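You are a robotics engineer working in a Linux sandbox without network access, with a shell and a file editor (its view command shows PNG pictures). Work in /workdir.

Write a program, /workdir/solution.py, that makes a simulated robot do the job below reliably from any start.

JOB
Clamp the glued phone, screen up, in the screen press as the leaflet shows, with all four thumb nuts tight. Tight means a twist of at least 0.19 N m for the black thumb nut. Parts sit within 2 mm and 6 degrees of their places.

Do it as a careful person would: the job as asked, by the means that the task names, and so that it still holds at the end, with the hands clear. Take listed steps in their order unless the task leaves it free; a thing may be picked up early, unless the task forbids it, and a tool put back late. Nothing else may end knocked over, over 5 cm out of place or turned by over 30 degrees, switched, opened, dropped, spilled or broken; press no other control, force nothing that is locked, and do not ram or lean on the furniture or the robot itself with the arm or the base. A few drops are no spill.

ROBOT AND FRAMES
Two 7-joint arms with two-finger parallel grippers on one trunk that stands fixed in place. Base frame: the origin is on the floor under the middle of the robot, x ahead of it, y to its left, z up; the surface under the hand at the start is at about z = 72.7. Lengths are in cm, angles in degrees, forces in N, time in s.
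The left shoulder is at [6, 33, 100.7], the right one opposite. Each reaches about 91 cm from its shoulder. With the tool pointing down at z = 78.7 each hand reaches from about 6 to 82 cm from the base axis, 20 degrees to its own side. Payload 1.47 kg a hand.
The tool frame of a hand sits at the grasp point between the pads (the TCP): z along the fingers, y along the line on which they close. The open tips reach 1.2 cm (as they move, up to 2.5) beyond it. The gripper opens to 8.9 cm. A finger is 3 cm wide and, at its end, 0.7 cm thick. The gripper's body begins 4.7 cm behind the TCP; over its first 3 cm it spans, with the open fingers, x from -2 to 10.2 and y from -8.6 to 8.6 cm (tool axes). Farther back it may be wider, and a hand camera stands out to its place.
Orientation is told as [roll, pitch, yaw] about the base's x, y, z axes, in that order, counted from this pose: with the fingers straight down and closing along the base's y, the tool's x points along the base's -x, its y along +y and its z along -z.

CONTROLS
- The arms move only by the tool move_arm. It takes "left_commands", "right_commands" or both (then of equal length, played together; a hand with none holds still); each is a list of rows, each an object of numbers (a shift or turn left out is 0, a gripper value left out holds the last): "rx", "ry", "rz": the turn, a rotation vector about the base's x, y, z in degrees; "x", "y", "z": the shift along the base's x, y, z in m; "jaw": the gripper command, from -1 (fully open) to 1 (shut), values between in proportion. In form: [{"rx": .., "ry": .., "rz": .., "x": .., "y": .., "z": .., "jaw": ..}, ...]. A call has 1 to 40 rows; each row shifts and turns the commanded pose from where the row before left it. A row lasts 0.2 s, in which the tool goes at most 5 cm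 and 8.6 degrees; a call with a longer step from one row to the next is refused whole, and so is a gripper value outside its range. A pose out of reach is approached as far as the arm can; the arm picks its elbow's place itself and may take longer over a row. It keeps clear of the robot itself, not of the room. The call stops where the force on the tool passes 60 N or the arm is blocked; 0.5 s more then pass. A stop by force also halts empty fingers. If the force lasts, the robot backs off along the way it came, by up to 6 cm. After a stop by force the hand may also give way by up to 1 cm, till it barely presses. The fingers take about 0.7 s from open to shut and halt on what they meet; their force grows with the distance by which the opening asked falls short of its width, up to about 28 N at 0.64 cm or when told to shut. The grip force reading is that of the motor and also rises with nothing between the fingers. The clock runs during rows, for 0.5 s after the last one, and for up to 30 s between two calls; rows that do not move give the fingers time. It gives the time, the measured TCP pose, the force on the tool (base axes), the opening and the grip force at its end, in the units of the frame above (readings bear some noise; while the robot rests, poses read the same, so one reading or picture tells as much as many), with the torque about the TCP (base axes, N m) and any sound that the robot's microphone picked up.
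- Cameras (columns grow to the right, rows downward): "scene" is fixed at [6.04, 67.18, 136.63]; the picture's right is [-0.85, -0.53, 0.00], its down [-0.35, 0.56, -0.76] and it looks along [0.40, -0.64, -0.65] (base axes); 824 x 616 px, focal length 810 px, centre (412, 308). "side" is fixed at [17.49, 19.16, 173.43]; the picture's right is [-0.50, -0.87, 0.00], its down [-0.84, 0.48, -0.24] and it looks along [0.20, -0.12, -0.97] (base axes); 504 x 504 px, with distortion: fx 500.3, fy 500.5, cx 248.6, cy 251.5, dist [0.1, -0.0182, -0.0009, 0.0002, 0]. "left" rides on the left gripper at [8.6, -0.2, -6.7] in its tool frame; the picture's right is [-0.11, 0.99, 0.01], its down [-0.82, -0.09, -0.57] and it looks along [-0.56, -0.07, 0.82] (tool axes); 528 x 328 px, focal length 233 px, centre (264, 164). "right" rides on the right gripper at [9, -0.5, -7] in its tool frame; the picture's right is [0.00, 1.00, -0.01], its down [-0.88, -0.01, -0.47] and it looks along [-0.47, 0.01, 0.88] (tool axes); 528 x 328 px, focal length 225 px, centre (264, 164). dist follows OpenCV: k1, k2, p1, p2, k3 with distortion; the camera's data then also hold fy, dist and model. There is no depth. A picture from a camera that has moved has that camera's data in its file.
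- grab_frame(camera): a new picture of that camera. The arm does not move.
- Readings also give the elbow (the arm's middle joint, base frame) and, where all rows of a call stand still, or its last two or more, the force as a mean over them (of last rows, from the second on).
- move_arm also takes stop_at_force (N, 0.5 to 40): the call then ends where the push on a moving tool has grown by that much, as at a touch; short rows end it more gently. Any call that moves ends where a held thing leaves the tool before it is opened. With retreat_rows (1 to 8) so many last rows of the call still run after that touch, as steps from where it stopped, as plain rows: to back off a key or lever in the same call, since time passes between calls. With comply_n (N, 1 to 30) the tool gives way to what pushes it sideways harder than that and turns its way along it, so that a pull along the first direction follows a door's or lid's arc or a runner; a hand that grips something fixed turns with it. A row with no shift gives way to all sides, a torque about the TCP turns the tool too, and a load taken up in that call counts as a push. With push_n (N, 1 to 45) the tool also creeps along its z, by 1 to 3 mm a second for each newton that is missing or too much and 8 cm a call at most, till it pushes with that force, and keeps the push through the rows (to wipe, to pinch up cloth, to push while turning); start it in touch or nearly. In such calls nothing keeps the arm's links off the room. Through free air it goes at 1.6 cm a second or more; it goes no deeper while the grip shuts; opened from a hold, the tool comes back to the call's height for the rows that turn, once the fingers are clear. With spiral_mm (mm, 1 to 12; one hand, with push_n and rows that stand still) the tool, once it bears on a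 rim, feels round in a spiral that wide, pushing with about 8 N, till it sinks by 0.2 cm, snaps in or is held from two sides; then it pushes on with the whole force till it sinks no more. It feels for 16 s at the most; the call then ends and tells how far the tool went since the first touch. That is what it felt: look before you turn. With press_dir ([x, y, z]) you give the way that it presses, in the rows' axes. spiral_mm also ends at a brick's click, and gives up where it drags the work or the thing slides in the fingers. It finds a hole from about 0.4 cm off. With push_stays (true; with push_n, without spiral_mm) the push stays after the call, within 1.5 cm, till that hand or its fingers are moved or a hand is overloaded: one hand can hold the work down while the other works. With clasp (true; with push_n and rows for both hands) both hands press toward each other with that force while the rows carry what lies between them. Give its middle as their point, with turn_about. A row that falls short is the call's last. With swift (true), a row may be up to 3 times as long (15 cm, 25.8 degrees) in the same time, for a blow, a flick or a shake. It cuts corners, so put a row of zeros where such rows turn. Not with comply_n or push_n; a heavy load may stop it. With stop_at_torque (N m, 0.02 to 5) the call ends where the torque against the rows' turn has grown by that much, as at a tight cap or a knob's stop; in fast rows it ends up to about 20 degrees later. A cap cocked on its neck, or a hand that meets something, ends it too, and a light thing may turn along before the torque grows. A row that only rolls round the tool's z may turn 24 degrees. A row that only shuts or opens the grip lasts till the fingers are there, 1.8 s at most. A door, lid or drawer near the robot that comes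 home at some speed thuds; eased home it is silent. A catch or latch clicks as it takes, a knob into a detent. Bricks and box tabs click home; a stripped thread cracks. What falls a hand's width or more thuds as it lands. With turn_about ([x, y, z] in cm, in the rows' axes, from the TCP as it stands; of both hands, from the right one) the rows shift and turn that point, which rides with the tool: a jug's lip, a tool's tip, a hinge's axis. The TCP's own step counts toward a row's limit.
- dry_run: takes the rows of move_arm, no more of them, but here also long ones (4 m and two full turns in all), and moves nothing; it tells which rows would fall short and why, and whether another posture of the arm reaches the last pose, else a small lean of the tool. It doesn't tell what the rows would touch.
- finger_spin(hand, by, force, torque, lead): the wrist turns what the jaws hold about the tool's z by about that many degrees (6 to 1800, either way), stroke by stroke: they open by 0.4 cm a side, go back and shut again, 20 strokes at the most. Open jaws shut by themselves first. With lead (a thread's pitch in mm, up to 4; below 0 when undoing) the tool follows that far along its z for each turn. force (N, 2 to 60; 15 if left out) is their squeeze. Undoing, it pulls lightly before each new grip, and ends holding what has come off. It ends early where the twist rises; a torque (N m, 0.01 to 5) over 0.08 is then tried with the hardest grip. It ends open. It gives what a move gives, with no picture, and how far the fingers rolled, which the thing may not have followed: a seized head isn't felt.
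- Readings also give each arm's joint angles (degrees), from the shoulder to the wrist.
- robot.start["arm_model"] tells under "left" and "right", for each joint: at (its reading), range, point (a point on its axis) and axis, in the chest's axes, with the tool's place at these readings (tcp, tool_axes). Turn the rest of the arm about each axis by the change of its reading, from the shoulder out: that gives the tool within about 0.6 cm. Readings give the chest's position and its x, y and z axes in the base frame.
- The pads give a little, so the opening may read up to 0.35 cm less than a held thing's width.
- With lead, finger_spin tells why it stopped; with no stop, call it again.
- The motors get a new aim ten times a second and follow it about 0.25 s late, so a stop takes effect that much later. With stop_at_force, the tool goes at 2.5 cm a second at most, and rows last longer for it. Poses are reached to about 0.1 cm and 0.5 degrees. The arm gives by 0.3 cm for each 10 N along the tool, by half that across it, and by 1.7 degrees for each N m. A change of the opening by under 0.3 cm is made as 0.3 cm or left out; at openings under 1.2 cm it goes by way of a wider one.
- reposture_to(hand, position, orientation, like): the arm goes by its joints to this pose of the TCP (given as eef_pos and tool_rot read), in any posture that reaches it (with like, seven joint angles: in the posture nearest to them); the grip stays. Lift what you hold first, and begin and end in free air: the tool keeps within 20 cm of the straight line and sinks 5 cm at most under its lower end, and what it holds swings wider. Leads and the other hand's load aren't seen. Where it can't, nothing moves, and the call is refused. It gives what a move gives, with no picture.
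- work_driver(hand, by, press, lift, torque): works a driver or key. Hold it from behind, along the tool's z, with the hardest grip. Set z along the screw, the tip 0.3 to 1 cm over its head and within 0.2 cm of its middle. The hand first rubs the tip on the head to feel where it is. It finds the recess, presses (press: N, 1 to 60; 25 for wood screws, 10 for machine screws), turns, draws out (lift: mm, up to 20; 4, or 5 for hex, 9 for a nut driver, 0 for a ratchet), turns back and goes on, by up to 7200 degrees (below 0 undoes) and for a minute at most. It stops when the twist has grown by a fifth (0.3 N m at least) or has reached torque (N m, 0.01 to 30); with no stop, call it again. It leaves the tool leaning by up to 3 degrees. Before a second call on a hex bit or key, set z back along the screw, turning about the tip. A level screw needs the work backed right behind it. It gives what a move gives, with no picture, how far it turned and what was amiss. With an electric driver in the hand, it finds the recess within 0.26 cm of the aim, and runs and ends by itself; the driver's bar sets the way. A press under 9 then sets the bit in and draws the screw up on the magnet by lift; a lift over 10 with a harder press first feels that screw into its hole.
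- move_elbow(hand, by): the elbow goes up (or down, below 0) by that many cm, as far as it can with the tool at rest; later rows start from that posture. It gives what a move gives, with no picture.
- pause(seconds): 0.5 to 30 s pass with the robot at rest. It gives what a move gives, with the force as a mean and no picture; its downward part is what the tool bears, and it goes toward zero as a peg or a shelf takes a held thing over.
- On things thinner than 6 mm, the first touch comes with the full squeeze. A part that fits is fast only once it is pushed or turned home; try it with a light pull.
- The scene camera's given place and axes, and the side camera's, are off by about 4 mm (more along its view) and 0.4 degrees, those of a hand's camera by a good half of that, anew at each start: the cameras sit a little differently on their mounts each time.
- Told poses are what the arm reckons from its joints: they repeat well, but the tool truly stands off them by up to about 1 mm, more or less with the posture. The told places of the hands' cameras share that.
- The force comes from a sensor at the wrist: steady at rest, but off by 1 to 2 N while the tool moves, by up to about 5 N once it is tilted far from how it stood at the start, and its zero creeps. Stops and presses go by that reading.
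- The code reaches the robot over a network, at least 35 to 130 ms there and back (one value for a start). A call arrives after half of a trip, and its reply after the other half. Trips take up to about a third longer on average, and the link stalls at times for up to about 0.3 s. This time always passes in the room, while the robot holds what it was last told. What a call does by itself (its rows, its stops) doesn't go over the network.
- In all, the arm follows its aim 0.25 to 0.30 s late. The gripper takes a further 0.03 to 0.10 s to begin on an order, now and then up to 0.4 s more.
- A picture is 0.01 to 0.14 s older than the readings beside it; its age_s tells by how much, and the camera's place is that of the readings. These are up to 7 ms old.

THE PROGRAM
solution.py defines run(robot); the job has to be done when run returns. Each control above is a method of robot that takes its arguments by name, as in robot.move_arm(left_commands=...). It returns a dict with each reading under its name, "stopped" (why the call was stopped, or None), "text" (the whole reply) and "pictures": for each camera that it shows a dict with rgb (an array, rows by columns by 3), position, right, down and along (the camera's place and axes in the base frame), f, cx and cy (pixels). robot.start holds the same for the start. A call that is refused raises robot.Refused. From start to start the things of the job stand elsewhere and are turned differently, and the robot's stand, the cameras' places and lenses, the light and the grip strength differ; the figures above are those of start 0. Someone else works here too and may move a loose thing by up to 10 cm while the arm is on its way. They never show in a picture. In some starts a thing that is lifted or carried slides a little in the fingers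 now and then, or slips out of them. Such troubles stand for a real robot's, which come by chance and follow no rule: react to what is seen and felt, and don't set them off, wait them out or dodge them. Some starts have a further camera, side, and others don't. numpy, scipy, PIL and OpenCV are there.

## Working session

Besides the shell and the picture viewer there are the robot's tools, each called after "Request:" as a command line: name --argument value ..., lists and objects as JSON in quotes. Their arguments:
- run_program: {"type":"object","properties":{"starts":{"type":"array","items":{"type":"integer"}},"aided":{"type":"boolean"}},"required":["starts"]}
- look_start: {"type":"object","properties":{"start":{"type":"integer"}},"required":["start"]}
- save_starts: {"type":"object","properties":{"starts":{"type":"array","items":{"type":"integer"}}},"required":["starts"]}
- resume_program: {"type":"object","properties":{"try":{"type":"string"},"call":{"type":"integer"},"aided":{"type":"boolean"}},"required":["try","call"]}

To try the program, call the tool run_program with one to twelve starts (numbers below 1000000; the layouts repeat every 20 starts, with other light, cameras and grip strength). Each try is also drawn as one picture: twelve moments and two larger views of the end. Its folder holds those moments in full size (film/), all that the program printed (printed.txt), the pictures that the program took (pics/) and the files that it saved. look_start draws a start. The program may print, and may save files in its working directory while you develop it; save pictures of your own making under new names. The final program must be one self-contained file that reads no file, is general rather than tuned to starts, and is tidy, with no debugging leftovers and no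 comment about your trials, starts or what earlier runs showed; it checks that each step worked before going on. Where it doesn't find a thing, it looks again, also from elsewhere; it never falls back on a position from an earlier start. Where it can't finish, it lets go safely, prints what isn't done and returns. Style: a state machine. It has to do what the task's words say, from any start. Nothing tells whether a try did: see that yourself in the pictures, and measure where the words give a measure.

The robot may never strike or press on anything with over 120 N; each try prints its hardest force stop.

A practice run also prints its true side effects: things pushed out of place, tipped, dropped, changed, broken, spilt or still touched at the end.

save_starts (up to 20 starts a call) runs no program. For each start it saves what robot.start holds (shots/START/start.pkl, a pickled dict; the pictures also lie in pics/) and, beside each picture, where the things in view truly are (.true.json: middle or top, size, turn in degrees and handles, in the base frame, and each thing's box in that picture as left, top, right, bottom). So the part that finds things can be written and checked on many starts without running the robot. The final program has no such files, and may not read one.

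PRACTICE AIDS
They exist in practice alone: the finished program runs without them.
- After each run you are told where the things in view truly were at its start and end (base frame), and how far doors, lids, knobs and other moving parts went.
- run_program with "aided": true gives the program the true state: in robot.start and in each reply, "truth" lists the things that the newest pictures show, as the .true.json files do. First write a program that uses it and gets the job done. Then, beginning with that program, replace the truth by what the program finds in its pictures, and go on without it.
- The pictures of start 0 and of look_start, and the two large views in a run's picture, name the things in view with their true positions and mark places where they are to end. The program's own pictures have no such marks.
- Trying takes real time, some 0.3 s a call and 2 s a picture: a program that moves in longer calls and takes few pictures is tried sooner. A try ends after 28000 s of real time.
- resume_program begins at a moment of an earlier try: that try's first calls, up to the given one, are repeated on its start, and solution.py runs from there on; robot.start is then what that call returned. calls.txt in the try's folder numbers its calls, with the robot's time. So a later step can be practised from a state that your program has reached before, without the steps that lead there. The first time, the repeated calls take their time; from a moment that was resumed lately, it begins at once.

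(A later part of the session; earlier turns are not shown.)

View /workdir/runs/055_start258/film.png

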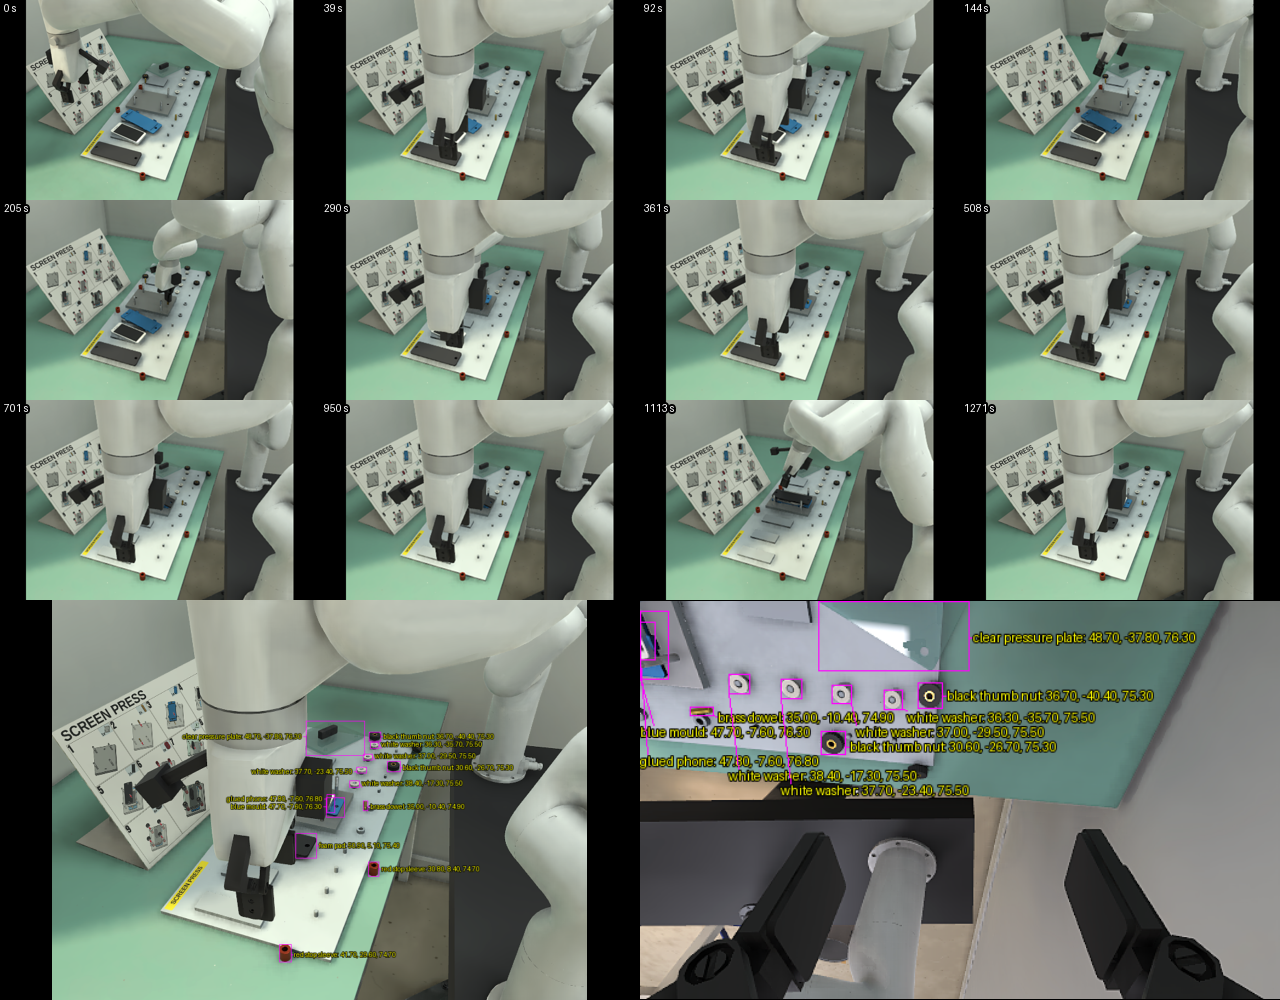

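```bash
cd /workdir && cat src/p7_job.py
```

```text
# ---------------------------------------------------------------- the job

MAX_SETBACKS = 8  # in a row
MAX_SETBACKS = 5  #DBG
SEATED, TIGHT, TWIST = 0.14, 0.22, 0.28  # N m: a nut has met its washer; is surely tight; the aim
# The first pictures: how far ahead and aside the hand is, how it leans and how wide it opens.
SURVEY_SHOTS = ((56, 26, 25, FULL_OPEN), (60, 16, 44, 2.5), (58, 8, 30, 1.2), (50, 2, 15, 4.0),
                (46, 16, 10, 6.5))


class State(Enum):
    SURVEY = auto()
    GAUGE = auto()
    CHOOSE = auto()
    SEARCH = auto()
    PICK = auto()
    SET_ASIDE = auto()
    INSPECT = auto()
    INSERT = auto()
    PRESS_HOME = auto()
    STRAIGHTEN = auto()
    TIGHTEN = auto()
    CHECK = auto()
    RECOVER = auto()
    FINISH = auto()
    END = auto()


class Job:
    """A state machine: each state is the method of its name, which gives the next state."""

    def __init__(self, robot):
        self.robot = robot
        self.state = State.SURVEY
        self.arms = [Arm(robot, "left"), Arm(robot, "right")]
        self.arm = self.arms[0]  # the one at work; the other rests
        self.bench = self.move = None
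        self.held = None  # the pose of the part in the hand, in the tool frame
        self.perched = False  # whether a dowel was felt to stand on its hole's rim
        self.slack = []  # the nuts on the studs that are yet to be proved tight
        self.vacated = set()  # kind and seat of the parts that were found gone from their places
        self.setbacks = 0  # since the last step that worked
        self.misses = 0  # grips tried since a part last got anywhere

    def run(self):
        while self.state is not State.END:
            name = self.state.name.lower()
            log("STATE", self.state.name, self.arm.readings.get("t"), time.strftime("%H:%M:%S")); checkpoint(self, self.state)  #DBG
            try:
                self.state = getattr(self, name)()
            except (Setback, self.robot.Refused, ValueError, LookupError, cv2.error) as trouble:
                print(f"{name}: {str(trouble)[:100]}")
                log("SETBACK", trouble, "" if isinstance(trouble, Setback) else __import__("traceback").format_exc())  #DBG
                self.setbacks += 1
                if self.state is State.FINISH:
                    self.state = State.END
                else:
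                    self.state = State.RECOVER if self.setbacks < MAX_SETBACKS else State.FINISH

    # ------------------------------------------------------------ means

    @property
    def offset(self):
        """After a setback, the cameras look from so much farther on."""
        return (0, -4, 4)[self.setbacks % 3]

    def aloft(self, pose):
        """The pose, raised till hand and part pass over the studs."""
        height = 15.0 if self.held is not None and self.move.part.kind == "pad" else 10.5
        return shifted(Z * max(0, self.bench.kit[2, 3] + height - pose[2, 3])) @ pose

    def gap_to_leaflet(self, tool):
        return gap_to(HAND_BOXES, carry(inverse(tool), self.bench.leaflet))

    def route(self, arm, start, goal):
        """Poses from the start to above the goal, over the kit and clear of the leaflet."""
        for back in (0, 7, 14):
            stops = [start, self.aloft(start), self.aloft(goal)]
            if back:
                stops[2:2] = [shifted(-X * back) @ stop for stop in stops[1:]]
            poses = [pose for a, b in zip(stops, stops[1:]) for pose in arm.between(a, b)]
            gaps = [self.gap_to_leaflet(pose) for pose in poses]
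            if min(gaps) > min(2.0, gaps[0] - 0.1, gaps[-1] - 0.1):
                break
        return poses

    def travel(self, goal, width=None):
        stopped = self.arm.follow(self.route(self.arm, self.arm.pose, goal), width)
        self.arrive(self.aloft(goal), stopped)
        self.arm.tuck_elbow()

    def approach(self, goal, width=None):
        """Go straight to a pose among the things, with nothing to be touched on the way."""
        self.arrive(goal, self.arm.go(goal, width, step=0.4, stop_at_force=5))

    def arrive(self, goal, stopped):
        pose = self.arm.pose
        if stopped or distance(pose, goal) > 0.6 or np.linalg.norm(turn_between(pose, goal)) > 3:
            log("short", place_of(pose), place_of(goal), turn_between(pose, goal), self.arm.read("joint angles"))  #DBG
            raise Setback(stopped or "the hand fell short")
        self.arm.tare = float(np.clip(self.arm.read("force")[2], 0, 5))

    def rest(self):
        """Take the hand as near to its resting place as it gets, and unwind the arm from there."""
        stopped = self.arm.follow(self.route(self.arm, self.arm.pose, self.arm.home))
        if self.arm.above(self.bench.kit) < 17:
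            raise Setback(stopped or "the hand fell short")
        self.arm.unwind()

    def use(self, arm):
        """Work with this arm. The one at work rests if it's the other, or its wrist is flipped."""
        if arm is not self.arm or arm.read("joint angles")[5] < 0:
            self.rest()
            self.arm = arm

    def look(self):
        return self.bench.balance(self.arm.look())

    def overview(self, arm):
        """Pictures of this arm's half of the bench, from above."""
        self.use(arm)
        views = []
        for x, y in ((-7, 6), (-10, 30), (8, 26), (8, 4)):
            camera = place_of(self.bench.at(x + self.offset, (y + self.offset) * arm.side, 27))
            camera[1] = arm.side * max(arm.side * camera[1], -12)
            poses = [tool_pose(camera + X * dx, yaw, lean) @ shifted([-9, 0, 7]) for dx in (0, 4, -4, 8, -8)
                     for lean in (22, 12, 32, 0) for yaw in (180, 180 - 35 * arm.side)]
            pose = next((pose for pose in poses if Planner.strain(arm, pose) < 2.0), None)
            if pose is not None:
                self.travel(pose, FULL_OPEN)
                views.append(self.look())
        return views

    def sight_press(self, view, near, part):
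        """Find the press anew behind a part, the most exactly about a place; tells if it's seen."""
        bench = self.bench
        others = bench.loose + [other for other in bench.fitted if other.kind not in UPPER]
        view = view.behind(bench.covers(others) + bench.covers([part], 0.15))
        close, far = (fit(bench.assembly(), bench.base, [view], np.array([0.25, 0.25, 0]) * doubt,
                          (0.15, 0.15, 0.8 * doubt), pivot=place_of(near)) for doubt in (1, 3))
        found = far if far.score > close.score + 0.04 else close
        log("press", carry(found.pose @ inverse(bench.base), place_of(near)) - place_of(near), turn_between(bench.base, found.pose), found.score, round(found.length), "FAR" * (found is far))  #DBG
        if found.length < 60:  # all but hidden: nothing speaks against its known place
            return True
        if found.score > 0.5:
            spot = carry(inverse(bench.base), place_of(near))
            bench.move_press(level(carry(found.pose, spot), yaw_of(found.pose)) @ shifted(-spot))
        return found.score > 0.5

    def sight_held(self, view):
        """Measure how the part sits in the fingers, where it may have slid."""
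        tool, kind = self.arm.pose, self.move.part.kind
        shape, guess = self.bench.shapes[kind], tool @ self.held
        if not self.arm.holding:
            raise Setback(f"the {kind} has left the fingers")
        if kind == "pad":
            return self.sight_pad(view)
        if kind == "mould":  # it gives in the grip
            shape = shape.scaled([1, self.arm.width / (WIDTHS[kind] * self.bench.scale), 1])
        slide = (0.5, 0.04, 0.3), (0.5, 3 if kind in ROUND else 6, 0.7)
        still, slid = (fit(shape, guess, [view], *doubts, kind, 0.005, tool[:3, :3], carry(tool, Z * 2))
                       for doubts in ((0.04, 0.4), slide))
        before, after = (view.project(carry(pose, shape.cloud))[:, 1] for pose in (guess, slid.pose))
        log("held", *[x for f in (still, slid) for x in ((place_of(f.pose) - place_of(guess)) @ tool[:3, :3], turn_between(guess, f.pose) @ tool[:3, :3], f.score)])  #DBG
        if max(still.score, slid.score) < 0.45 and kind not in ROUND:
            raise Setback(f"the {kind} is not seen in the fingers")
        if slid.score > max(still.score + 0.12, 0.6) and np.abs(after - before).mean() > 1.8:
            log("SLID", np.abs(after - before).mean())  #DBG
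            self.held = inverse(tool) @ slid.pose
        elif kind not in ROUND and still.score > 0.6:
            self.held = inverse(tool) @ still.pose

    def sight_pad(self, view):
        """The pad bends: only the hole in its short end tells how far it has slid."""
        guess, end = self.arm.pose @ self.held, copy.copy(self.bench.shapes["pad"])
        hole = np.sign(self.held[0, 0]) * HOLES[0][0] * self.bench.scale * X
        end.edges = end.edges[np.abs(end.edges[:, 0] - hole[0]) < 1.2]
        drooping = guess @ turned(np.cross(Z, unit(hole)) * 11, hole)
        found = max((fit(end, shifted(Z * rise) @ drooping, [view], (0.4, 0.05, 0.3), (0, 5, 0.3), "pad",
                         axes=guess[:3, :3], pivot=carry(guess, hole + Z * rise)) for rise in (0.2, 0.7)),
                    key=lambda found: found.score)
        slid = (carry(inverse(guess) @ found.pose, hole) - hole)[0]
        log("pad end", carry(inverse(guess) @ found.pose, hole) - hole, turn_between(guess, found.pose) @ guess[:3, :3], found.score)  #DBG
        if found.score < 0.6:
            raise Setback("the pad is not seen in the fingers")
        if abs(slid) > 0.3:
            self.held = self.held @ shifted(X * slid)

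    def tool_for(self, goal):
        """The tool's pose that brings the held part to a pose."""
        part = self.arm.pose @ self.held
        turn = (swing_between(part[:3, 2], goal[:3, 2]) if self.move.part.kind in ROUND
                else turn_between(part, goal))
        return shifted(place_of(goal) - place_of(part)) @ turned(turn, place_of(part)) @ self.arm.pose

    def line_up(self, goal, height):
        """Bring the held part so high above its goal; gives the tool's pose for the goal."""
        bench, arm = self.bench, self.arm
        on_press = inverse(bench.base) @ goal
        for _ in range(4):
            view = self.look()
            self.sight_held(view)
            if distance(goal, bench.base) < 10:
                if not self.sight_press(view, goal, Part(self.move.part.kind, arm.pose @ self.held)):
                    raise Setback("the press is not where it was seen")
                goal = bench.base @ on_press
            tool = self.tool_for(goal)
            if np.linalg.norm(turn_between(tool, self.move.place)) > 20:
                raise Setback(f"the {self.move.part.kind} has turned in the fingers")
            above = shifted(Z * height) @ tool
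            if distance(above, arm.pose) < 0.4 and np.linalg.norm(turn_between(above, arm.pose)) < 2:
                break
            self.approach(shifted(Z * max(0, arm.above(above) - 1)) @ above)
            self.approach(above)
        return tool

    def hover(self, tool):
        """Each move ends a little off: repeat till the part is exactly over its goal."""
        arm, kind = self.arm, self.move.part.kind
        leeway = [0.6, 0.6, 5 if kind in ROUND else 0.4 if kind == "pad" else 0.15]
        for _ in range(8):
            if (np.abs(turn_between(arm.pose, tool)) < leeway).all():
                break
            self.approach(shifted(Z * 0.3) @ tool @ turned(Z * 1.5))
            self.approach(tool)
        aim = place_of(tool @ self.held)
        for height in (0, 0.25) * 4:
            self.approach(shifted(aim + Z * height - place_of(arm.pose @ self.held)) @ arm.pose)
            if np.linalg.norm((aim - place_of(arm.pose @ self.held))[:2]) < 0.03:
                break

    def drape(self, tool):
        """Lay the pad's long, hanging end beyond its dowel; draw it on with the short end raised."""
        pad = tool @ self.held
        back = -np.sign(self.held[0, 0]) * pad[:3, 0]
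        for out, up, pitch in ((3.2, 5.5, 0), (3.0, 1.4, 0), (2.0, 1.3, 15), (0.3, 1.0, 15), (0.1, 0.6, 0)):
            raised = turned(np.cross(Z, back) * pitch, place_of(pad) - 1.2 * back) @ tool
            self.approach(shifted(back * out + Z * up) @ raised)

    def lower(self, tool, depth):
        """Bring the held part down, from so high over its seat; at a rim, feel for the way in."""
        arm, kind = self.arm, self.move.part.kind
        def note(n): log(n, place_of(arm.pose @ self.held) - place_of(tool @ self.held), turn_between(tool, arm.pose), "depth", depth, arm.read("force"), arm.readings["t"])  #DBG
        rings = dict(mould=[0.08], plate=[0.08], phone=[0.07, 0.14]).get(kind, [])
        for nudge in np.vstack([0 * X] + [compass(6) * radius for radius in rings]):
            if nudge.any():
                arm.shift(Z * 0.5)
            self.hover(shifted(nudge + Z * (depth + 0.3)) @ tool)
            if arm.sink(shifted(Z * (depth - 0.2)) @ tool, 3):
                note("entry")  #DBG
                break
            note("no entry")  #DBG
            arm.picture()  #DBG
        else:
            arm.bear_down(10, 0.6, spiral_mm=3)
            note("spiral")  #DBG
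        enough = dict(pad=0.35, nut=THREAD + 0.3).get(kind, 0.25)
        arm.sink(shifted(Z * (enough - 0.1)) @ tool, 5, comply_n=2)
        note("sunk")  #DBG
        if kind in ("sleeve", "plate", "washer", "nut") and arm.above(tool) > enough - 0.05:
            arm.bear_down(10, 0.6, spiral_mm=2)  # it has caught on a stud
            enough += 0.25
            note("ledge")  #DBG
        if arm.above(tool) > enough:
            arm.picture()  #DBG
            raise Setback(f"the {kind} did not go down")
        down = arm.pose
        strayed = (place_of(down) - place_of(tool)) * [1, 1, 0]
        if kind in ROUND and np.linalg.norm(strayed) > 0.2:  # its stud must keep it from going on
            if not arm.feel(shifted(0.5 * unit(strayed)) @ down, 3, 0.04):
                raise Setback(f"the {kind} went down beside its stud")
            note("tether")  #DBG
            arm.go(down)

    def sound(self, tool, depth):
        """Feel beside the hole how far the dowel sticks out; gives the tool's pose that seats it."""
        arm, goal = self.arm, tool @ self.held
        beside = shifted(1.5 * unit((place_of(self.bench.base) - place_of(goal)) * [1, 1, 0]) + Z * depth) @ tool
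        self.approach(shifted(Z * 0.8) @ beside)
        if not arm.feel(shifted(-Z) @ beside, 3, 0.06):
            raise Setback("the dowel met nothing")
        longer = arm.above(beside)
        log("sound", longer, arm.read("force"))  #DBG
        sight = carry(arm.pose, HAND_BOXES[0, :3]) - carry(arm.pose @ self.held, Z)
        way = sight / sight[2] if abs(longer) > 0.12 else Z  # pictures miss only what lies along this
        self.held = inverse(arm.pose) @ shifted(-way * longer) @ arm.pose @ self.held
        arm.shift(Z * 0.4)
< truncated lines 288-452 >
...rm.side, 0)), [arm]) if way[0] < 6]
            if not ways:
                continue
            kit, views = shifted(Z * self.touch(ways, 3)) @ bench.kit, []
            for way in ([0, 0, 7], [-2, 0, 5]):
                self.travel(shifted(way) @ arm.pose)
                arm.set_width(FULL_OPEN)
                views.append(self.look())
            fits[arm] = fit(bench.press, kit, views, (0.3, 0.3, 0), (0.2, 0.2, 0.5), stretch=0.02, pivot=place_of(kit))
            log("gauge", arm.name, place_of(fits[arm].pose), yaw_of(fits[arm].pose), fits[arm].scale, fits[arm].score)  #DBG
        if min((found.score for found in fits.values()), default=0) < 0.6:
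            raise Setback("the press is not where it was seen")
        *place, yaw, scale = np.mean([[*place_of(found.pose), yaw_of(found.pose), found.scale]
                                      for found in fits.values()], axis=0)
        for arm, found in fits.items():
            arm.offset = arm.offset + place - place_of(found.pose)
        bench.kit = bench.base = level(place, yaw)
        bench.set_scale(bench.scale * scale)
        bench.gauged = True
        return State.SEARCH

    def search(self):
        """Look over the whole bench."""
        arms = sorted(self.arms, key=lambda arm: arm is not self.arm)
        views = [view for arm in arms for view in self.overview(arm)]
        self.bench.find_press(views)
        self.bench.take_stock(views)
        return State.CHOOSE

    def choose(self):
        """Decide which part goes next, with which hand and grip."""
        kind = self.bench.due
        if self.slack or kind is None:
            return State.TIGHTEN if self.slack else State.FINISH
        planner = Planner(self.bench, self.arms, kind)
        parts = [part for part in self.bench.loose if part.kind == kind]
        for part in parts:
            if self.bench.seat_of(part) is not None and not self.perched:
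                self.move = Move(part, seat=self.bench.seat_of(part))
                return State.PRESS_HOME if kind == "dowel" else State.CHECK
        chance = np.random.default_rng(self.setbacks)  # after setbacks, other ways get their turn

        def rank(move):
            return move.cost + 0.3 * (move.arm is not self.arm) + chance.uniform(0, 2 * max(self.setbacks - 1, 0))

        for relays in np.roll(range(3), -(self.misses // 3)):  # a grip that keeps failing is left
            moves = [move for part in parts for move in planner.moves(part, relays)]
            for move in sorted(moves, key=rank)[:8]:
                self.use(move.arm)
                poses = (self.route(move.arm, move.arm.pose, move.pick) + [move.pick] * 3
                         + self.route(move.arm, move.pick, move.place) + [move.place])
                if move.arm.can_follow(poses):
                    self.move = move
                    log("MOVE", kind, move.arm.name, move.cost, "relays", relays, self.bench.middle(move.part), "yaw/lean", np.array([tool_yaw(move.pick) % 360, np.degrees(np.arcsin(move.pick[2, 0])), tool_yaw(move.place) % 360, np.degrees(np.arcsin(move.place[2, 0]))]).round(), "seat", move.seat)  #DBG
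                    return State.PICK
        raise Setback(f"no {kind} is within reach" if parts else f"no {kind} is to be seen")

    def pick(self):
        """Measure the part from close by, grip it and lift it."""
        arm, bench, move = self.arm, self.bench, self.move
        part, width = move.part, move.grip.width
        grasp = move.grip.tool
        part.pose = move.pick @ inverse(grasp)  # the one of its like poses that the grip is made for
        self.perched, self.misses = False, self.misses + 1
        bench.doubted.append(part)
        for share in (1, 0.5, 0):  # a hand that is to lean back looks from as upright as it can
            upright = turned(Y * share * max(0, -tool_lean(move.pick)))
            lookout = withdrawn(move.pick, 3) @ upright
            if tool_lean(move.pick) > -3 or arm.can_follow(self.route(arm, arm.pose, lookout) + [lookout]):
                break
        self.travel(lookout, min(width + 3, FULL_OPEN))
        views = []
        for doubt, height in ((2.0, 3.0), (0.7, None)):
            views.append(self.look())
            seen = bench.measure(part, bench.blind(part.kind, views), doubt)
            latest = bench.measure(seen, bench.blind(part.kind, views[-1:]), 0.3)
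            log("seen", bench.middle(seen) - bench.middle(part), tilt_of(seen.pose), np.array(seen.detail), bench.middle(latest) - bench.middle(seen), latest.quality)  #DBG
            if latest.quality < dict(phone=0.65, pad=0.5, washer=0.3).get(part.kind, 0.4):
                raise Setback(f"the {part.kind} is not where it was seen")
            part.pose = seen.pose
            if height:
                self.approach(withdrawn(part.pose @ grasp, height) @ upright)
        tool = self.reach_down(part.pose @ grasp, part.kind)
        if not arm.grip(width, SQUEEZES.get(part.kind)):
            raise Setback(f"the fingers did not get the {part.kind}")
        log("grip", arm.width - width, arm.read("grip_force"), arm.read("force"))  #DBG
        move.pick = arm.pose
        miss = inverse(arm.pose) @ tool  # across the pads, the grip has made up for it
        self.held = (shifted(place_of(miss) * [1, 0, 1]) @ turned(Y * turn_between(np.eye(4), miss))
                     @ inverse(grasp))
        bench.loose.remove(part)
        bench.doubted.remove(part)
        if arm.shift(Z * 1.5, 0.4) or not arm.holding:
            raise Setback(f"the {part.kind} did not come up")
        return State.SET_ASIDE if move.seat is None else State.INSPECT

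    def set_aside(self):
        """Put the part down where it can be taken with another grip or hand."""
        move, kind = self.move, self.move.part.kind
        self.travel(move.place)
        self.put_down(self.line_up(move.goal, 1.2))
        self.bench.loose.append(Part(kind, self.bench.settled(kind, move.goal)[0]))
        self.arm.shift(Z * 3)
        self.misses = 0
        return State.CHOOSE

    def inspect(self):
        """Look past the held part whether those that it will cover are still in their places."""
        arm, bench, move, kind = self.arm, self.bench, self.move, self.move.part.kind
        verdicts = {part: [] for part in bench.fitted
                    if part.kind == BENEATH.get(kind) and (part.kind, part.seat) not in self.vacated
                    and (kind != "nut" or part.seat == move.seat)}
        over = self.aloft(move.place)
        lookouts = [over @ shifted(Y * aside * (5 if kind in ROUND else 10)) for aside in (1, -1)]
        for lookout in sorted([over, *map(self.aloft, lookouts)], key=lambda pose: distance(pose, arm.pose)):
            if all(map(any, verdicts.values())):
                break
            if lookout is not over and (self.gap_to_leaflet(lookout) < 2
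                                        or not arm.can_follow(self.route(arm, arm.pose, lookout))):
                log("no lookout", self.gap_to_leaflet(lookout))  #DBG
                continue
            self.travel(lookout)
            view, held = self.look(), Part(kind, arm.pose @ self.held)
            if self.sight_press(view, move.goal, held):
                for part in verdicts:
                    verdicts[part].append(bench.presence(part, view.behind(bench.covers([held], 0.15))))
        for part, seen in verdicts.items():
            if False in seen and not any(seen):
                bench.fitted.remove(part)
                self.vacated.add((part.kind, part.seat))
                raise Setback(f"the {part.kind} is gone from its place")
        return State.INSERT

    def insert(self):
        """Carry the part to its seat, lower it there and let go."""
        move, kind = self.move, self.move.part.kind
        self.travel(move.place)
        depth = self.bench.entry(kind) - move.goal[2, 3]
        tool = self.line_up(move.goal, depth + (5.5 if kind == "pad" else 0.8))
        if kind == "pad":
            self.drape(shifted(Z * depth) @ tool)
        (self.work_in if kind == "dowel" else self.lower)(tool, depth)
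        self.release()
        self.arm.shift(Z * 3, 1.0)
        return State.PRESS_HOME if kind in ("dowel", "pad") else State.CHECK

    def press_home(self):
        """Feel that a dowel is down, or that both come through the pad; else press till it's so."""
        bench, kind = self.bench, self.move.part.kind
        pressed = False
        if kind == "dowel" and distance(self.arm.pose, seat := bench.seat(kind, self.move.seat)) < 10:
            self.sight_press(self.look(), seat, Part(kind, seat))  # it may have been dragged
        for number in [self.move.seat] if kind == "dowel" else range(len(HOLES)):
            ways = self.touches(carry(bench.seat("dowel", number), Z * HEIGHTS["dowel"] * bench.scale))
            height = self.touch(ways, 4)
            self.perched = kind == "dowel" and height > HOLE_DEPTH - 0.2
            for enough, force in ((0.1, 25), (0.12, 45), (0.2, 45)) if kind == "dowel" else ((0.35, 8),):
                if height < enough or self.perched:
                    break
                self.arm.bear_down(force, 5, **dict(comply_n=1) if kind == "dowel" else dict(spiral_mm=4))
                self.arm.bear_down(1, 2.5, comply_n=1)
                self.arm.shift(Z * 1.2)
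                height, pressed = self.touch(ways, 4), True
            if not -0.22 < height < (0.22 if kind == "dowel" else 0.35):
                raise Setback(f"the {kind} is not home")
        return State.STRAIGHTEN if pressed and kind == "dowel" else State.CHECK

    def straighten(self):
        """A tight dowel keeps any lean that it got: pinch it upright from two directions."""
        bench, seat = self.bench, self.move.seat
        dowel = Part("dowel", bench.seat("dowel", seat))
        arm, *tools = Planner(bench, self.arms, "dowel").pinches(dowel, self.arm)
        self.use(arm)
        for grasp in inverse(dowel.pose) @ tools:
            self.travel(dowel.pose @ grasp, WIDTHS["dowel"] + PLAY)
            self.approach(shifted(Z * 3) @ dowel.pose @ grasp)
            self.sight_press(self.look(), dowel.pose, dowel)
            self.approach(bench.seat("dowel", seat) @ grasp)
            if not arm.grip(WIDTHS["dowel"] * bench.scale):
                raise Setback("the dowel is not in its hole")
            log("pinch", round(tool_yaw(arm.pose)), arm.width, arm.read("force"))  #DBG
            self.release()
            arm.shift(Z * 3, 1.0)
        arm.picture()  #DBG
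        return State.CHECK

    def check(self):
        """Count the part as fitted if it is seen in its place; a dowel has been felt there."""
        bench, move = self.bench, self.move
        kind = move.part.kind
        part = Part(kind, bench.seat(kind, move.seat), seat=move.seat)
        if not (kind == "dowel" or (self.shows(part, THREAD, 0.5) if kind == "nut" else self.shows(part))):
            raise Setback(f"the {kind} is not seen in its place")
        bench.fitted.append(part)
        bench.move_press(bench.base)
        if kind == "nut":  # after the last one, the others are tried once more
            nuts = [other for other in bench.fitted if other.kind == kind]
            self.slack = [part] if bench.due else nuts[::-1]
        self.setbacks = self.misses = 0
        return State.CHOOSE

    def tighten(self):
        """Run a nut down stroke by stroke, till it stands against the full twist."""
        nut, width = self.slack[0], WIDTHS["nut"] * self.bench.scale
        for arm, stroke in Planner(self.bench, self.arms, "nut").strokes(nut, self.arm):
            self.use(arm)
            if arm.can_follow(self.route(arm, arm.pose, stroke[0]) + stroke):
                break
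        else:
            raise Setback("a nut is out of reach")
        self.travel(stroke[0], width + PLAY)
        self.approach(stroke[0])
        angle, seated, passes = NOTCH * (len(stroke) - 1), nut.snug, 0
        drift = np.zeros(3)  # where the stud is felt to be, from where it was seen
        for _ in range(6 + int(1.6 * 360 * THREAD / PITCH / angle)):
            axis = place_of(nut.pose) + drift
            zero, push = arm.twist_about(axis), -arm.read("force")
            if not arm.grip(width):
                self.slack.remove(nut)
                self.bench.fitted.remove(nut)
                raise Setback("the nut is not on its stud")
            push += arm.read("force")
            if seated:
                twist = self.wring(axis, zero)
                seated, passes = twist > SEATED, passes + (twist >= TIGHT)
                if twist >= TWIST or passes == 2:  # else the pads slip before that
                    break
            else:
                nut.run += PITCH * angle / 360
                seated = bool(self.sweep(angle, axis, nut.run < 0.96 * THREAD, stop_at_torque=SEATED))
                log("stroke", place_of(arm.pose) - place_of(stroke[-1]), round(tool_yaw(arm.pose) % 360), push, arm.read("force"), drift[:2], arm.readings["t"])  #DBG
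            push += arm.read("force")
            self.release()
            drift = np.clip(drift + GIVE * (push - arm.read("force")) / 2 * [1, 1, 0], -0.2, 0.2)
            back = NOTCH * np.argmin([np.linalg.norm(turn_between(arm.pose, tool)) for tool in stroke])
            start = shifted(drift) @ stroke[0]
            self.arrive(start, self.sweep(-back, axis, True, [start]))
        else:
            raise Setback("the nut does not get tight")
        self.release()
        arm.shift(Z * 2, 1.0)
        if not (nut.snug or self.shows(nut)):
            raise Setback("the nut is not down on its washer")
        nut.snug = True
        self.slack.remove(nut)
        self.setbacks = 0
        return State.CHOOSE

    def recover(self):
        """Try once more with a part that is still held; else empty the hand and look again."""
        if self.bench is None:
            return State.SURVEY
        if (self.held is not None and self.move.seat is not None and self.setbacks % 2
                and self.move.part.kind == self.bench.due and self.arm.holding and self.rise()):
            return State.INSERT
        self.empty_hand()
        self.rest()
        return State.SEARCH if self.bench.gauged else State.SURVEY

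    def finish(self):
        """Tell what is left undone, and take the hands away."""
        if self.bench is None:
            print("Not done: the press was not found, so nothing is fitted.")
            return State.END
        undone = [f"{len(seats)} x {kind} to fit" for kind in ORDER if (seats := self.bench.free_seats(kind))]
        undone += [f"{len(self.slack)} x nut to prove tight"] * bool(self.slack)
        print(f"Not done: {', '.join(undone)}." if undone else "The phone is clamped.")
        self.empty_hand()
        self.rest()
        return State.END


def run(robot):
    robot = Counted(robot)  #DBG
    if RESUME: return resume(robot)  #DBG
    Job(robot).run()
```

```bash
cd /workdir && sed -n 286,455p src/p7_job.py
```

```text
        self.held = inverse(arm.pose) @ shifted(-way * longer) @ arm.pose @ self.held
        arm.shift(Z * 0.4)
        return self.tool_for(goal)

    def work_in(self, tool, depth):
        """Start the dowel in its hole, and bring it as far down as the fingers can."""
        arm, tool = self.arm, self.sound(tool, depth)
        def note(n, *a): log(n, place_of(arm.pose @ self.held) - place_of(tool @ self.held) - Z * depth, turn_between(tool, arm.pose), arm.read("force"), *a)  #DBG
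        self.hover(shifted(Z * (depth + 0.3)) @ tool)
        arm.sink(shifted(Z * (depth - 0.2)) @ tool, 3)
        note("first", depth)  #DBG
        for search in ({}, dict(spiral_mm=6 if self.setbacks else 3)):
            arm.bear_down(9, 0.6 if search else 2.0, **search)
            note("spiral" if search else "entry")  #DBG
            self.twist(tool)
            if arm.above(tool) < depth - 0.2:
                return
        raise Setback("the dowel did not find its hole")

    def twist(self, tool):
        """Turn a dowel that binds, under a light push: at some turn it slides home."""
        arm, axis = self.arm, place_of(self.arm.pose @ self.held)
        planner = Planner(self.bench, self.arms, "dowel")
        angles = planner.swivel(arm, shifted(-Z * arm.above(self.move.place)) @ arm.pose, axis)
        angle = 0
        for aim in angles:
            if arm.above(tool) < 0.12:
                break
            shares = spread(0, 1, NOTCH / abs(aim - angle))[1:]
            arm.bear_down(7, 1.0, [turned(Z * (aim - angle) * share, axis) @ arm.pose for share in shares])
            angle = aim
            log("turn", place_of(arm.pose @ self.held) - place_of(tool @ self.held), turn_between(tool, arm.pose), arm.read("force"), aim, len(angles))  #DBG

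    def touches(self, point, arms=None):
        return Planner(self.bench, arms or self.arms, "dowel").touches(point, self.arm)

    def touch(self, ways, force):
        """Feel for a point with shut fingertips; gives how far above it they met something."""
        arm, tool = cheapest(ways)
        self.use(arm)
        if distance(arm.pose, tool) > 4 or arm.width > 0.2:
            self.travel(tool)
            arm.set_width(0)
        self.approach(shifted(Z * 1.3) @ tool)
        if not arm.feel(shifted(-Z * 1.3) @ tool, force, 0.08):
            raise Setback("the fingertips met nothing")
        log("touch", arm.name, place_of(arm.pose) - place_of(tool), tool_yaw(tool), np.degrees(np.arcsin(tool[2, 0])))  #DBG
        return arm.above(tool)

    def reach_down(self, tool, kind):
        """Lower the open fingers round a part; gives the pose that suits it, by feel if it lies flat."""
        arm, width = self.arm, self.move.grip.width
        tips = carry(tool, corners_of(finger_boxes(width)))
        flat = kind in ROUND and (tips[:, 2] - self.bench.ground(tips)).min() < SKIN + 0.15
        self.approach(withdrawn(tool, 2.5), width + PLAY)
        met = arm.feel(shifted(Z * 0.3 * flat) @ tool, 4, 0.25)
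        if flat and not met:
            arm.feel(shifted(-Z * 0.25) @ tool, 3, 0.06)
        log("down", place_of(arm.pose) - place_of(tool), flat)  #DBG
        if distance(arm.pose, tool) > 0.35:
            raise Setback(f"something is in the way of the fingers at the {kind}")
        if flat:
            tool = shifted(Z * arm.above(tool)) @ tool
            arm.shift(Z * 0.1)
        return tool

    def release(self):
        self.arm.set_width(self.arm.gripped[1] + 0.65)
        self.held = None

    def put_down(self, tool):
        """Lower the held part till it rests, at about this pose of the tool, and let go."""
        self.arm.feel(shifted(Z * 0.5) @ tool, 5, 0.4)
        self.arm.feel(shifted(-Z * 0.5) @ tool, 3, 0.06)
        log("put down", place_of(self.arm.pose) - place_of(tool))  #DBG
        self.release()

    def rise(self):
        """Draw the hand straight up; tells whether it came free."""
        return not self.arm.feel(self.aloft(self.arm.pose), 12, 0.5)

    def empty_hand(self):
        """Put a held part back, or leave it where it sticks, and get the hand clear."""
        arm, move = self.arm, self.move
        if self.held is not None and arm.holding and self.rise():
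            arm.follow(self.route(arm, arm.pose, move.pick))
            if not arm.lost:
                self.put_down(shifted(-Z * arm.above(move.pick)) @ arm.pose)
        else:
            arm.set_width(arm.width + 1.0)
        self.held = None
        self.rise()

    def sweep(self, angle, axis, fast, then=(), **options):
        """Turn the hand clockwise round a stud, and go on; gives why it was stopped, or None."""
        start = self.arm.pose
        if fast and start[2, 2] < -0.999:  # a mere roll may go in long steps
            poses = [start @ turned(Z * angle * s) for s in spread(0, 1, 22.6 / (abs(angle) + 0.1))]
        else:
            poses = [shifted(-Z * PITCH * angle * s / 360) @ turned(-Z * angle * s, axis) @ start
                     for s in spread(0, 1, 7.6 / (abs(angle) + 0.1))]
        return self.arm.follow(poses[1:] + list(then), **options)

    def wring(self, axis, zero):
        """Turn the gripped nut bit by bit, up to the full twist; gives the most that it bore."""
        arm, start, twists = self.arm, self.arm.pose, [0.0]
        while twists[-1] < TWIST and turn_between(arm.pose, start)[2] < 44 and len(twists) < 25:
            arm.follow([turned(-Z * np.clip(25 * (TWIST - twists[-1]), 2, 5), axis) @ arm.pose])
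            twists.append(arm.twist_about(axis) - zero)
            if "crack" in arm.readings["text"]: log("CRACK")  #DBG
        log("wring", turn_between(start, arm.pose)[2], np.array(twists[1:]), arm.read("force"))  #DBG
        return max(twists)

    def shows(self, part, height=0.0, leeway=0.25):
        """Whether a picture, from here or else from aside, shows a part so high over its seat."""
        bench, kind, start = self.bench, part.kind, self.arm.pose
        if np.linalg.norm((start - part.pose)[:2, 3]) > 4:
            arm, start = cheapest(self.touches(place_of(part.pose) + 5 * Z))
            self.use(arm)
        for way in (0 * X, -4 * X + 3 * Y, -4 * X - 3 * Y):
            self.travel(shifted(way) @ start)
            if kind not in ROUND:
                self.arm.set_width(FULL_OPEN)
            view = self.look()
            if not self.sight_press(view, part.pose, part):
                continue
            seat = shifted(Z * height) @ bench.seat(kind, part.seat)
            doubt = dict(nut=(0.03, 0.03, 0.3), pad=(0.4, 0.3, 0)).get(kind, (0.2, 0.2, 0))
            found = fit(bench.shapes[kind], seat, [view], doubt, 1.0, kind)
            log("check", kind, place_of(found.pose) - place_of(seat), turn_between(seat, found.pose), found.score, self.arm.readings["t"])  #DBG
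            if found.score > (0.78 if kind == "pad" else 0.62) and distance(found.pose, seat) < leeway:
                return True
        return False

    # ------------------------------------------------------------ states

    def survey(self):
        """Calibrate the cameras, and find the kit, the leaflet and the table."""
        for arm in self.arms:
            way = place_of(arm.home) - 7 * arm.side * Y - place_of(arm.pose)
            arm.follow([shifted(way * s) @ arm.pose for s in spread(0, 1, 4 / (1 + np.linalg.norm(way)))[1:]])
        for arm in self.arms:
            arm.unwind()
        views = []
        for arm in self.arms:
            shots = []
            for x, y, lean, width in SURVEY_SHOTS:
                arm.go(tool_pose([x + self.offset, y * arm.side, 103], 180, lean), width)
                shots.append((arm.picture(), arm.pose, arm.width))
            arm.go(arm.home)
            arm.unwind()
            arm.calibrate(shots)
            views += [arm.view_of(*shot) for shot in shots]
        bench = Bench.find(views)
        ahead = views[1::len(SURVEY_SHOTS)] + views[2::len(SURVEY_SHOTS)]
        if bench is None or not bench.find_leaflet(ahead):
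            raise Setback("the press or its leaflet is not to be seen")
        log("bench", place_of(bench.kit), yaw_of(bench.kit), bench.scale)  #DBG
        bench.find_table(views)
        self.bench = bench
        return State.GAUGE

    def gauge(self):
        """Each hand feels how high the press is and sees it from close by; then they agree."""
        bench, fits = self.bench, {}
        for arm in self.arms:
            ways = [way for way in self.touches(place_of(bench.at(-2, 3.5 * arm.side, 0)), [arm]) if way[0] < 6]
            if not ways:
                continue
            kit, views = shifted(Z * self.touch(ways, 3)) @ bench.kit, []
```

```bash
cd /workdir && cat montage.py; ls runs/055_start258/pics/*.png | wc -l; ls runs/055_start258/pics/*.png | sed -n 30,140p | xargs -n1 basename | tr '\n' ' '; sed -n 150,420p runs/055_start258/calls.txt | awk '{printf "%s:%s:%s ", $1,$2,substr($4,1,4)}'
```

```text
import sys,cv2,numpy as np
def montage(files,out,cols,scale=1.0,labels=None):
    ims=[]
    for i,f in enumerate(files):
        im=cv2.imread(f) if isinstance(f,str) else f.copy()
        im=cv2.resize(im,None,fx=scale,fy=scale,interpolation=cv2.INTER_AREA if scale<1 else cv2.INTER_CUBIC)
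        lab=labels[i] if labels else (f[-32:] if isinstance(f,str) else str(i))
        cv2.putText(im,lab,(3,12),0,0.45,(0,255,255),1)
        ims.append(im)
    h=max(i.shape[0] for i in ims);w=max(i.shape[1] for i in ims)
    rows=(len(ims)+cols-1)//cols
    M=np.zeros((rows*h,cols*w,3),np.uint8)
    for k,im in enumerate(ims):
        M[k//cols*h:k//cols*h+im.shape[0],k%cols*w:k%cols*w+im.shape[1]]=im
    cv2.imwrite(out,M)
if __name__=='__main__':
    montage(sys.argv[4:],sys.argv[1],int(sys.argv[2]),float(sys.argv[3]))
155
103_left.png 122_left.png 132_right.png 135_right.png 141_right.png 145_right.png 155_right.png 163_right.png 165_right.png 174_right.png 176_right.png 180_right.png 195_right.png 200_left.png 203_left.png 210_left.png 212_left.png 216_left.png 232_left.png 234_left.png 236_left.png 238_left.png 244_right.png 247_right.png 249_right.png 251_right.png 255_right.png 257_right.png 263_right.png 265_right.png 274_right.png 276_right.png 278_right.png 280_right.png 285_left.png 287_left.png 289_left.png 291_left.png 297_right.png 299_right.png 305_right.png 307_right.png 310_right.png 318_right.png 323_left.png 325_left.png 334_left.png 336_left.png 339_left.png 367_left.png 370_left.png 372_left.png 374_left.png 379_right.png 381_right.png 383_right.png 385_right.png 389_right.png 391_right.png 398_right.png 401_right.png 403_right.png 414_right.png 416_right.png 418_right.png 420_right.png 424_left.png 426_left.png 428_left.png 430_left.png 437_left.png 439_left.png 441_left.png 444_left.png 448_right.png 450_right.png 452_right.png 454_right.png 462_right.png 465_right.png 467_right.png 469_right.png 474_left.png 476_left.png 478_left.png 480_left.png 487_left.png 489_left.png 491_left.png 493_left.png 497_right.png 499_right.png 501_right.png 503_right.png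 510_left.png 512_left.png 519_left.png 522_left.png 524_left.png 527_left.png 562_left.png 564_left.png 566_left.png 569_left.png 573_right.png 575_right.png 577_right.png 579_right.png 586_left.png 588_left.png 600_left.png 150:290.3:grab 151:291.7:move 152:292.9:move 153:294.1:move 154:295.3:move 155:296.5:move 156:297.7:move 157:298.9:move 158:301.6:move 159:304.4:move 160:305.8:move 161:307.6:move 162:309.2:move 163:310.2:move 164:310.3:grab 165:314.3:move 166:315.4:repo 167:315.5:dry_ 168:319.7:move 169:319.8:grab 170:323.9:move 171:323.9:grab 172:325.5:move 173:328.5:move 174:329.7:move 175:331.5:move 176:331.6:dry_ 177:334.0:move 178:334.0:grab 179:336.0:move 180:336.1:grab 181:337.9:move 182:341.7:move 183:341.8:grab 184:343.1:move 185:344.3:move 186:345.6:move 187:346.8:move 188:348.0:move 189:349.2:move 190:350.4:move 191:351.4:move 192:352.4:move 193:356.0:move 194:360.6:move 195:361.6:repo 196:366.0:move 197:367.5:move 198:367.6:grab 199:370.4:move 200:370.4:grab 201:372.9:move 202:372.9:grab 203:375.6:move 204:375.6:grab 205:380.1:move 206:381.3:repo 207:384.9:move 208:386.5:move 209:386.5:grab 210:389.4:move 211:390.3:move 212:390.4:grab 213:392.8:move 214:392.9:grab 215:395.5:move 216:395.6:grab 217:408.6:dry_ 218:410.6:move 219:410.7:grab 220:414.2:move 221:414.3:grab 222:415.8:move 223:419.0:move 224:420.0:move 225:421.8:move 226:423.4:move 227:423.5:grab 228:425.0:move 229:425.1:grab 230:426.9:move 231:428.5:move 232:429.5:move 233:431.9:move 234:435.8:move 235:437.3:repo 236:440.7:move 237:440.8:grab 238:443.6:move 239:443.6:grab 240:446.1:move 241:446.1:grab 242:448.8:move 243:448.8:grab 244:452.1:move 245:452.9:repo 246:456.7:move 247:456.8:grab 248:459.6:move 249:459.7:grab 250:462.1:move 251:462.2:grab 252:464.8:move 253:464.9:grab 254:481.7:move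 255:482.6:repo 256:482.6:dry_ 257:486.5:move 258:486.5:grab 259:490.0:move 260:490.1:grab 261:491.6:move 262:494.6:move 263:495.6:move 264:497.4:move 265:499.1:move 266:499.1:grab 267:500.6:move 268:500.8:grab 269:502.5:move 270:506.6:move 271:506.6:grab 272:508.2:move 273:510.8:move 274:511.8:move 275:513.6:move 276:515.2:move 277:516.2:move 278:516.3:grab 279:520.3:move 280:521.2:repo 281:521.2:dry_ 282:524.5:move 283:524.5:grab 284:528.6:move 285:528.7:grab 286:530.2:move 287:533.2:move 288:534.2:move 289:535.6:move 290:537.4:move 291:537.5:dry_ 292:540.7:move 293:540.8:grab 294:542.7:move 295:542.8:grab 296:544.5:move 297:547.9:move 298:548.0:grab 299:550.8:move 300:554.0:move 301:555.6:move 302:557.6:move 303:559.2:move 304:560.6:move 305:563.2:move 306:564.2:move 307:566.0:move 308:568.5:move 309:569.9:move 310:571.1:move 311:574.7:move 312:578.2:move 313:595.4:move 314:598.4:move 315:600.0:move 316:601.4:move 317:604.8:move 318:610.4:move 319:613.8:move 320:618.5:move 321:620.0:repo 322:624.8:move 323:626.3:move 324:626.4:grab 325:629.2:move 326:629.2:grab 327:631.7:move 328:631.7:grab 329:634.4:move 330:634.4:grab 331:638.9:move 332:640.1:repo 333:643.7:move 334:645.2:move 335:645.3:grab 336:648.1:move 337:648.2:grab 338:650.6:move 339:650.7:grab 340:653.3:move 341:653.4:grab 342:663.1:dry_ 343:665.3:move 344:665.4:grab 345:668.7:move 346:668.7:grab 347:670.2:move 348:673.3:move 349:674.5:move 350:675.9:move 351:677.7:move 352:679.5:move 353:679.6:grab 354:679.7:dry_ 355:681.5:move 356:681.6:grab 357:683.6:move 358:683.6:grab 359:684.9:move 360:686.3:move 361:692.9:move 362:695.9:move 363:696.9:move 364:700.7:move 365:704.5:move 366:706.1:repo 367:709.5:move 368:709.6:grab 369:712.4:move 370:712.4:grab 371:714.9:move 372:714.9:grab 373:717.6:move 374:717.6:grab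 375:720.9:move 376:721.7:repo 377:725.5:move 378:725.6:grab 379:728.4:move 380:728.5:grab 381:730.9:move 382:731.0:grab 383:733.6:move 384:733.7:grab 385:764.5:move 386:765.7:move 387:769.9:move 388:770.8:repo 389:774.8:move 390:774.9:grab 391:777.7:move 392:777.8:grab 393:780.2:move 394:780.2:grab 395:782.9:move 396:784.4:move 397:784.4:grab 398:788.6:move 399:790.1:repo 400:793.3:move 401:793.4:grab 402:796.2:move 403:796.3:grab 404:798.7:move 405:798.8:grab 406:801.4:move 407:801.4:grab 408:832.2:move 409:833.5:move 410:836.9:move 411:837.7:repo 412:841.3:move 413:842.9:move 414:843.0:grab 415:845.8:move 416:846.8:move 417:846.9:grab 418:849.3:move 419:849.3:grab 420:852.0:move 
```

```bash
cd /workdir && P=runs/055_start258/pics && python montage.py tmp/m.png 3 1.0 $P/090_left.png $P/092_left.png $P/100_left.png $P/103_left.png $P/122_left.png $P/132_right.png $P/135_right.png $P/141_right.png $P/145_right.png $P/155_right.png $P/163_right.png $P/165_right.png
```

```text
(no output)
```

View /workdir/tmp/m.png

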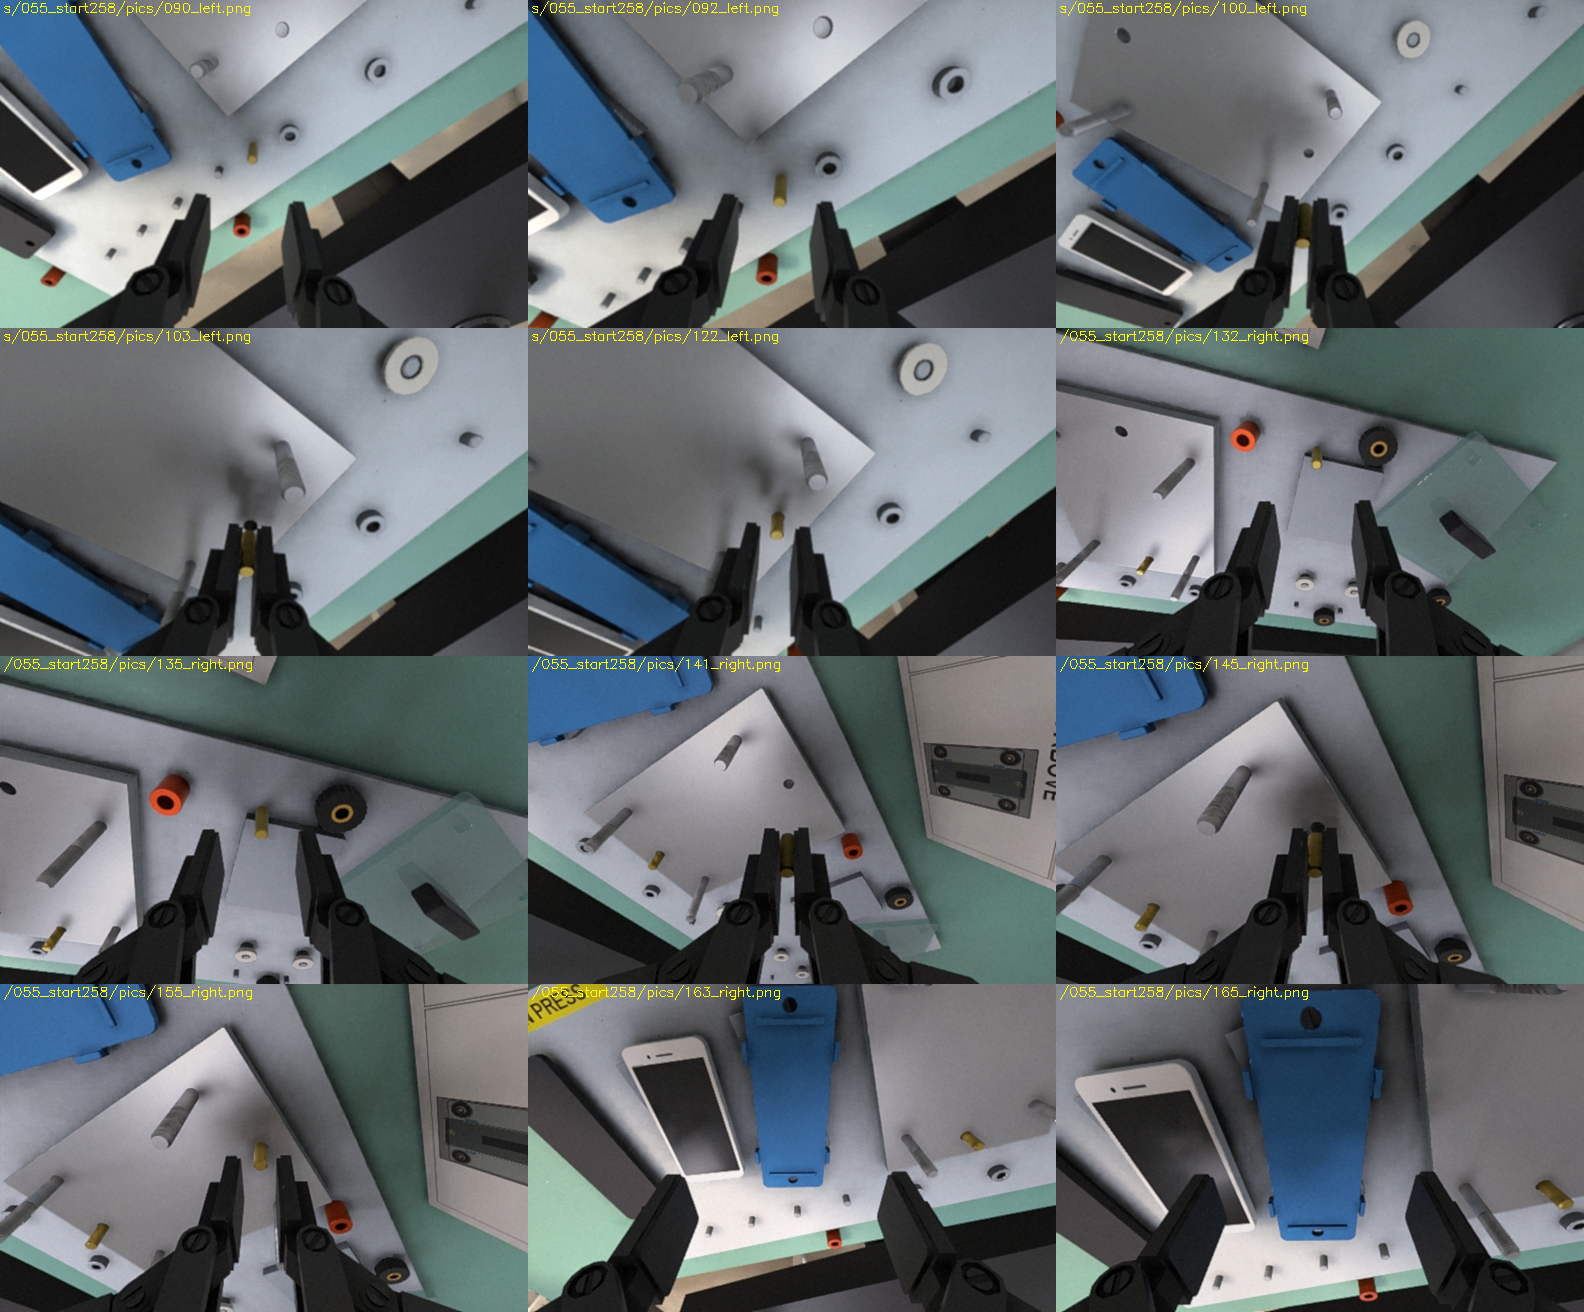

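```bash
cd /workdir && P=runs/055_start258/pics && python montage.py tmp/m.png 3 1.0 $P/174_right.png $P/176_right.png $P/180_right.png $P/195_right.png $P/210_left.png $P/212_left.png $P/216_left.png $P/232_left.png $P/238_left.png $P/244_right.png $P/251_right.png $P/255_right.png
```

```text
(no output)
```

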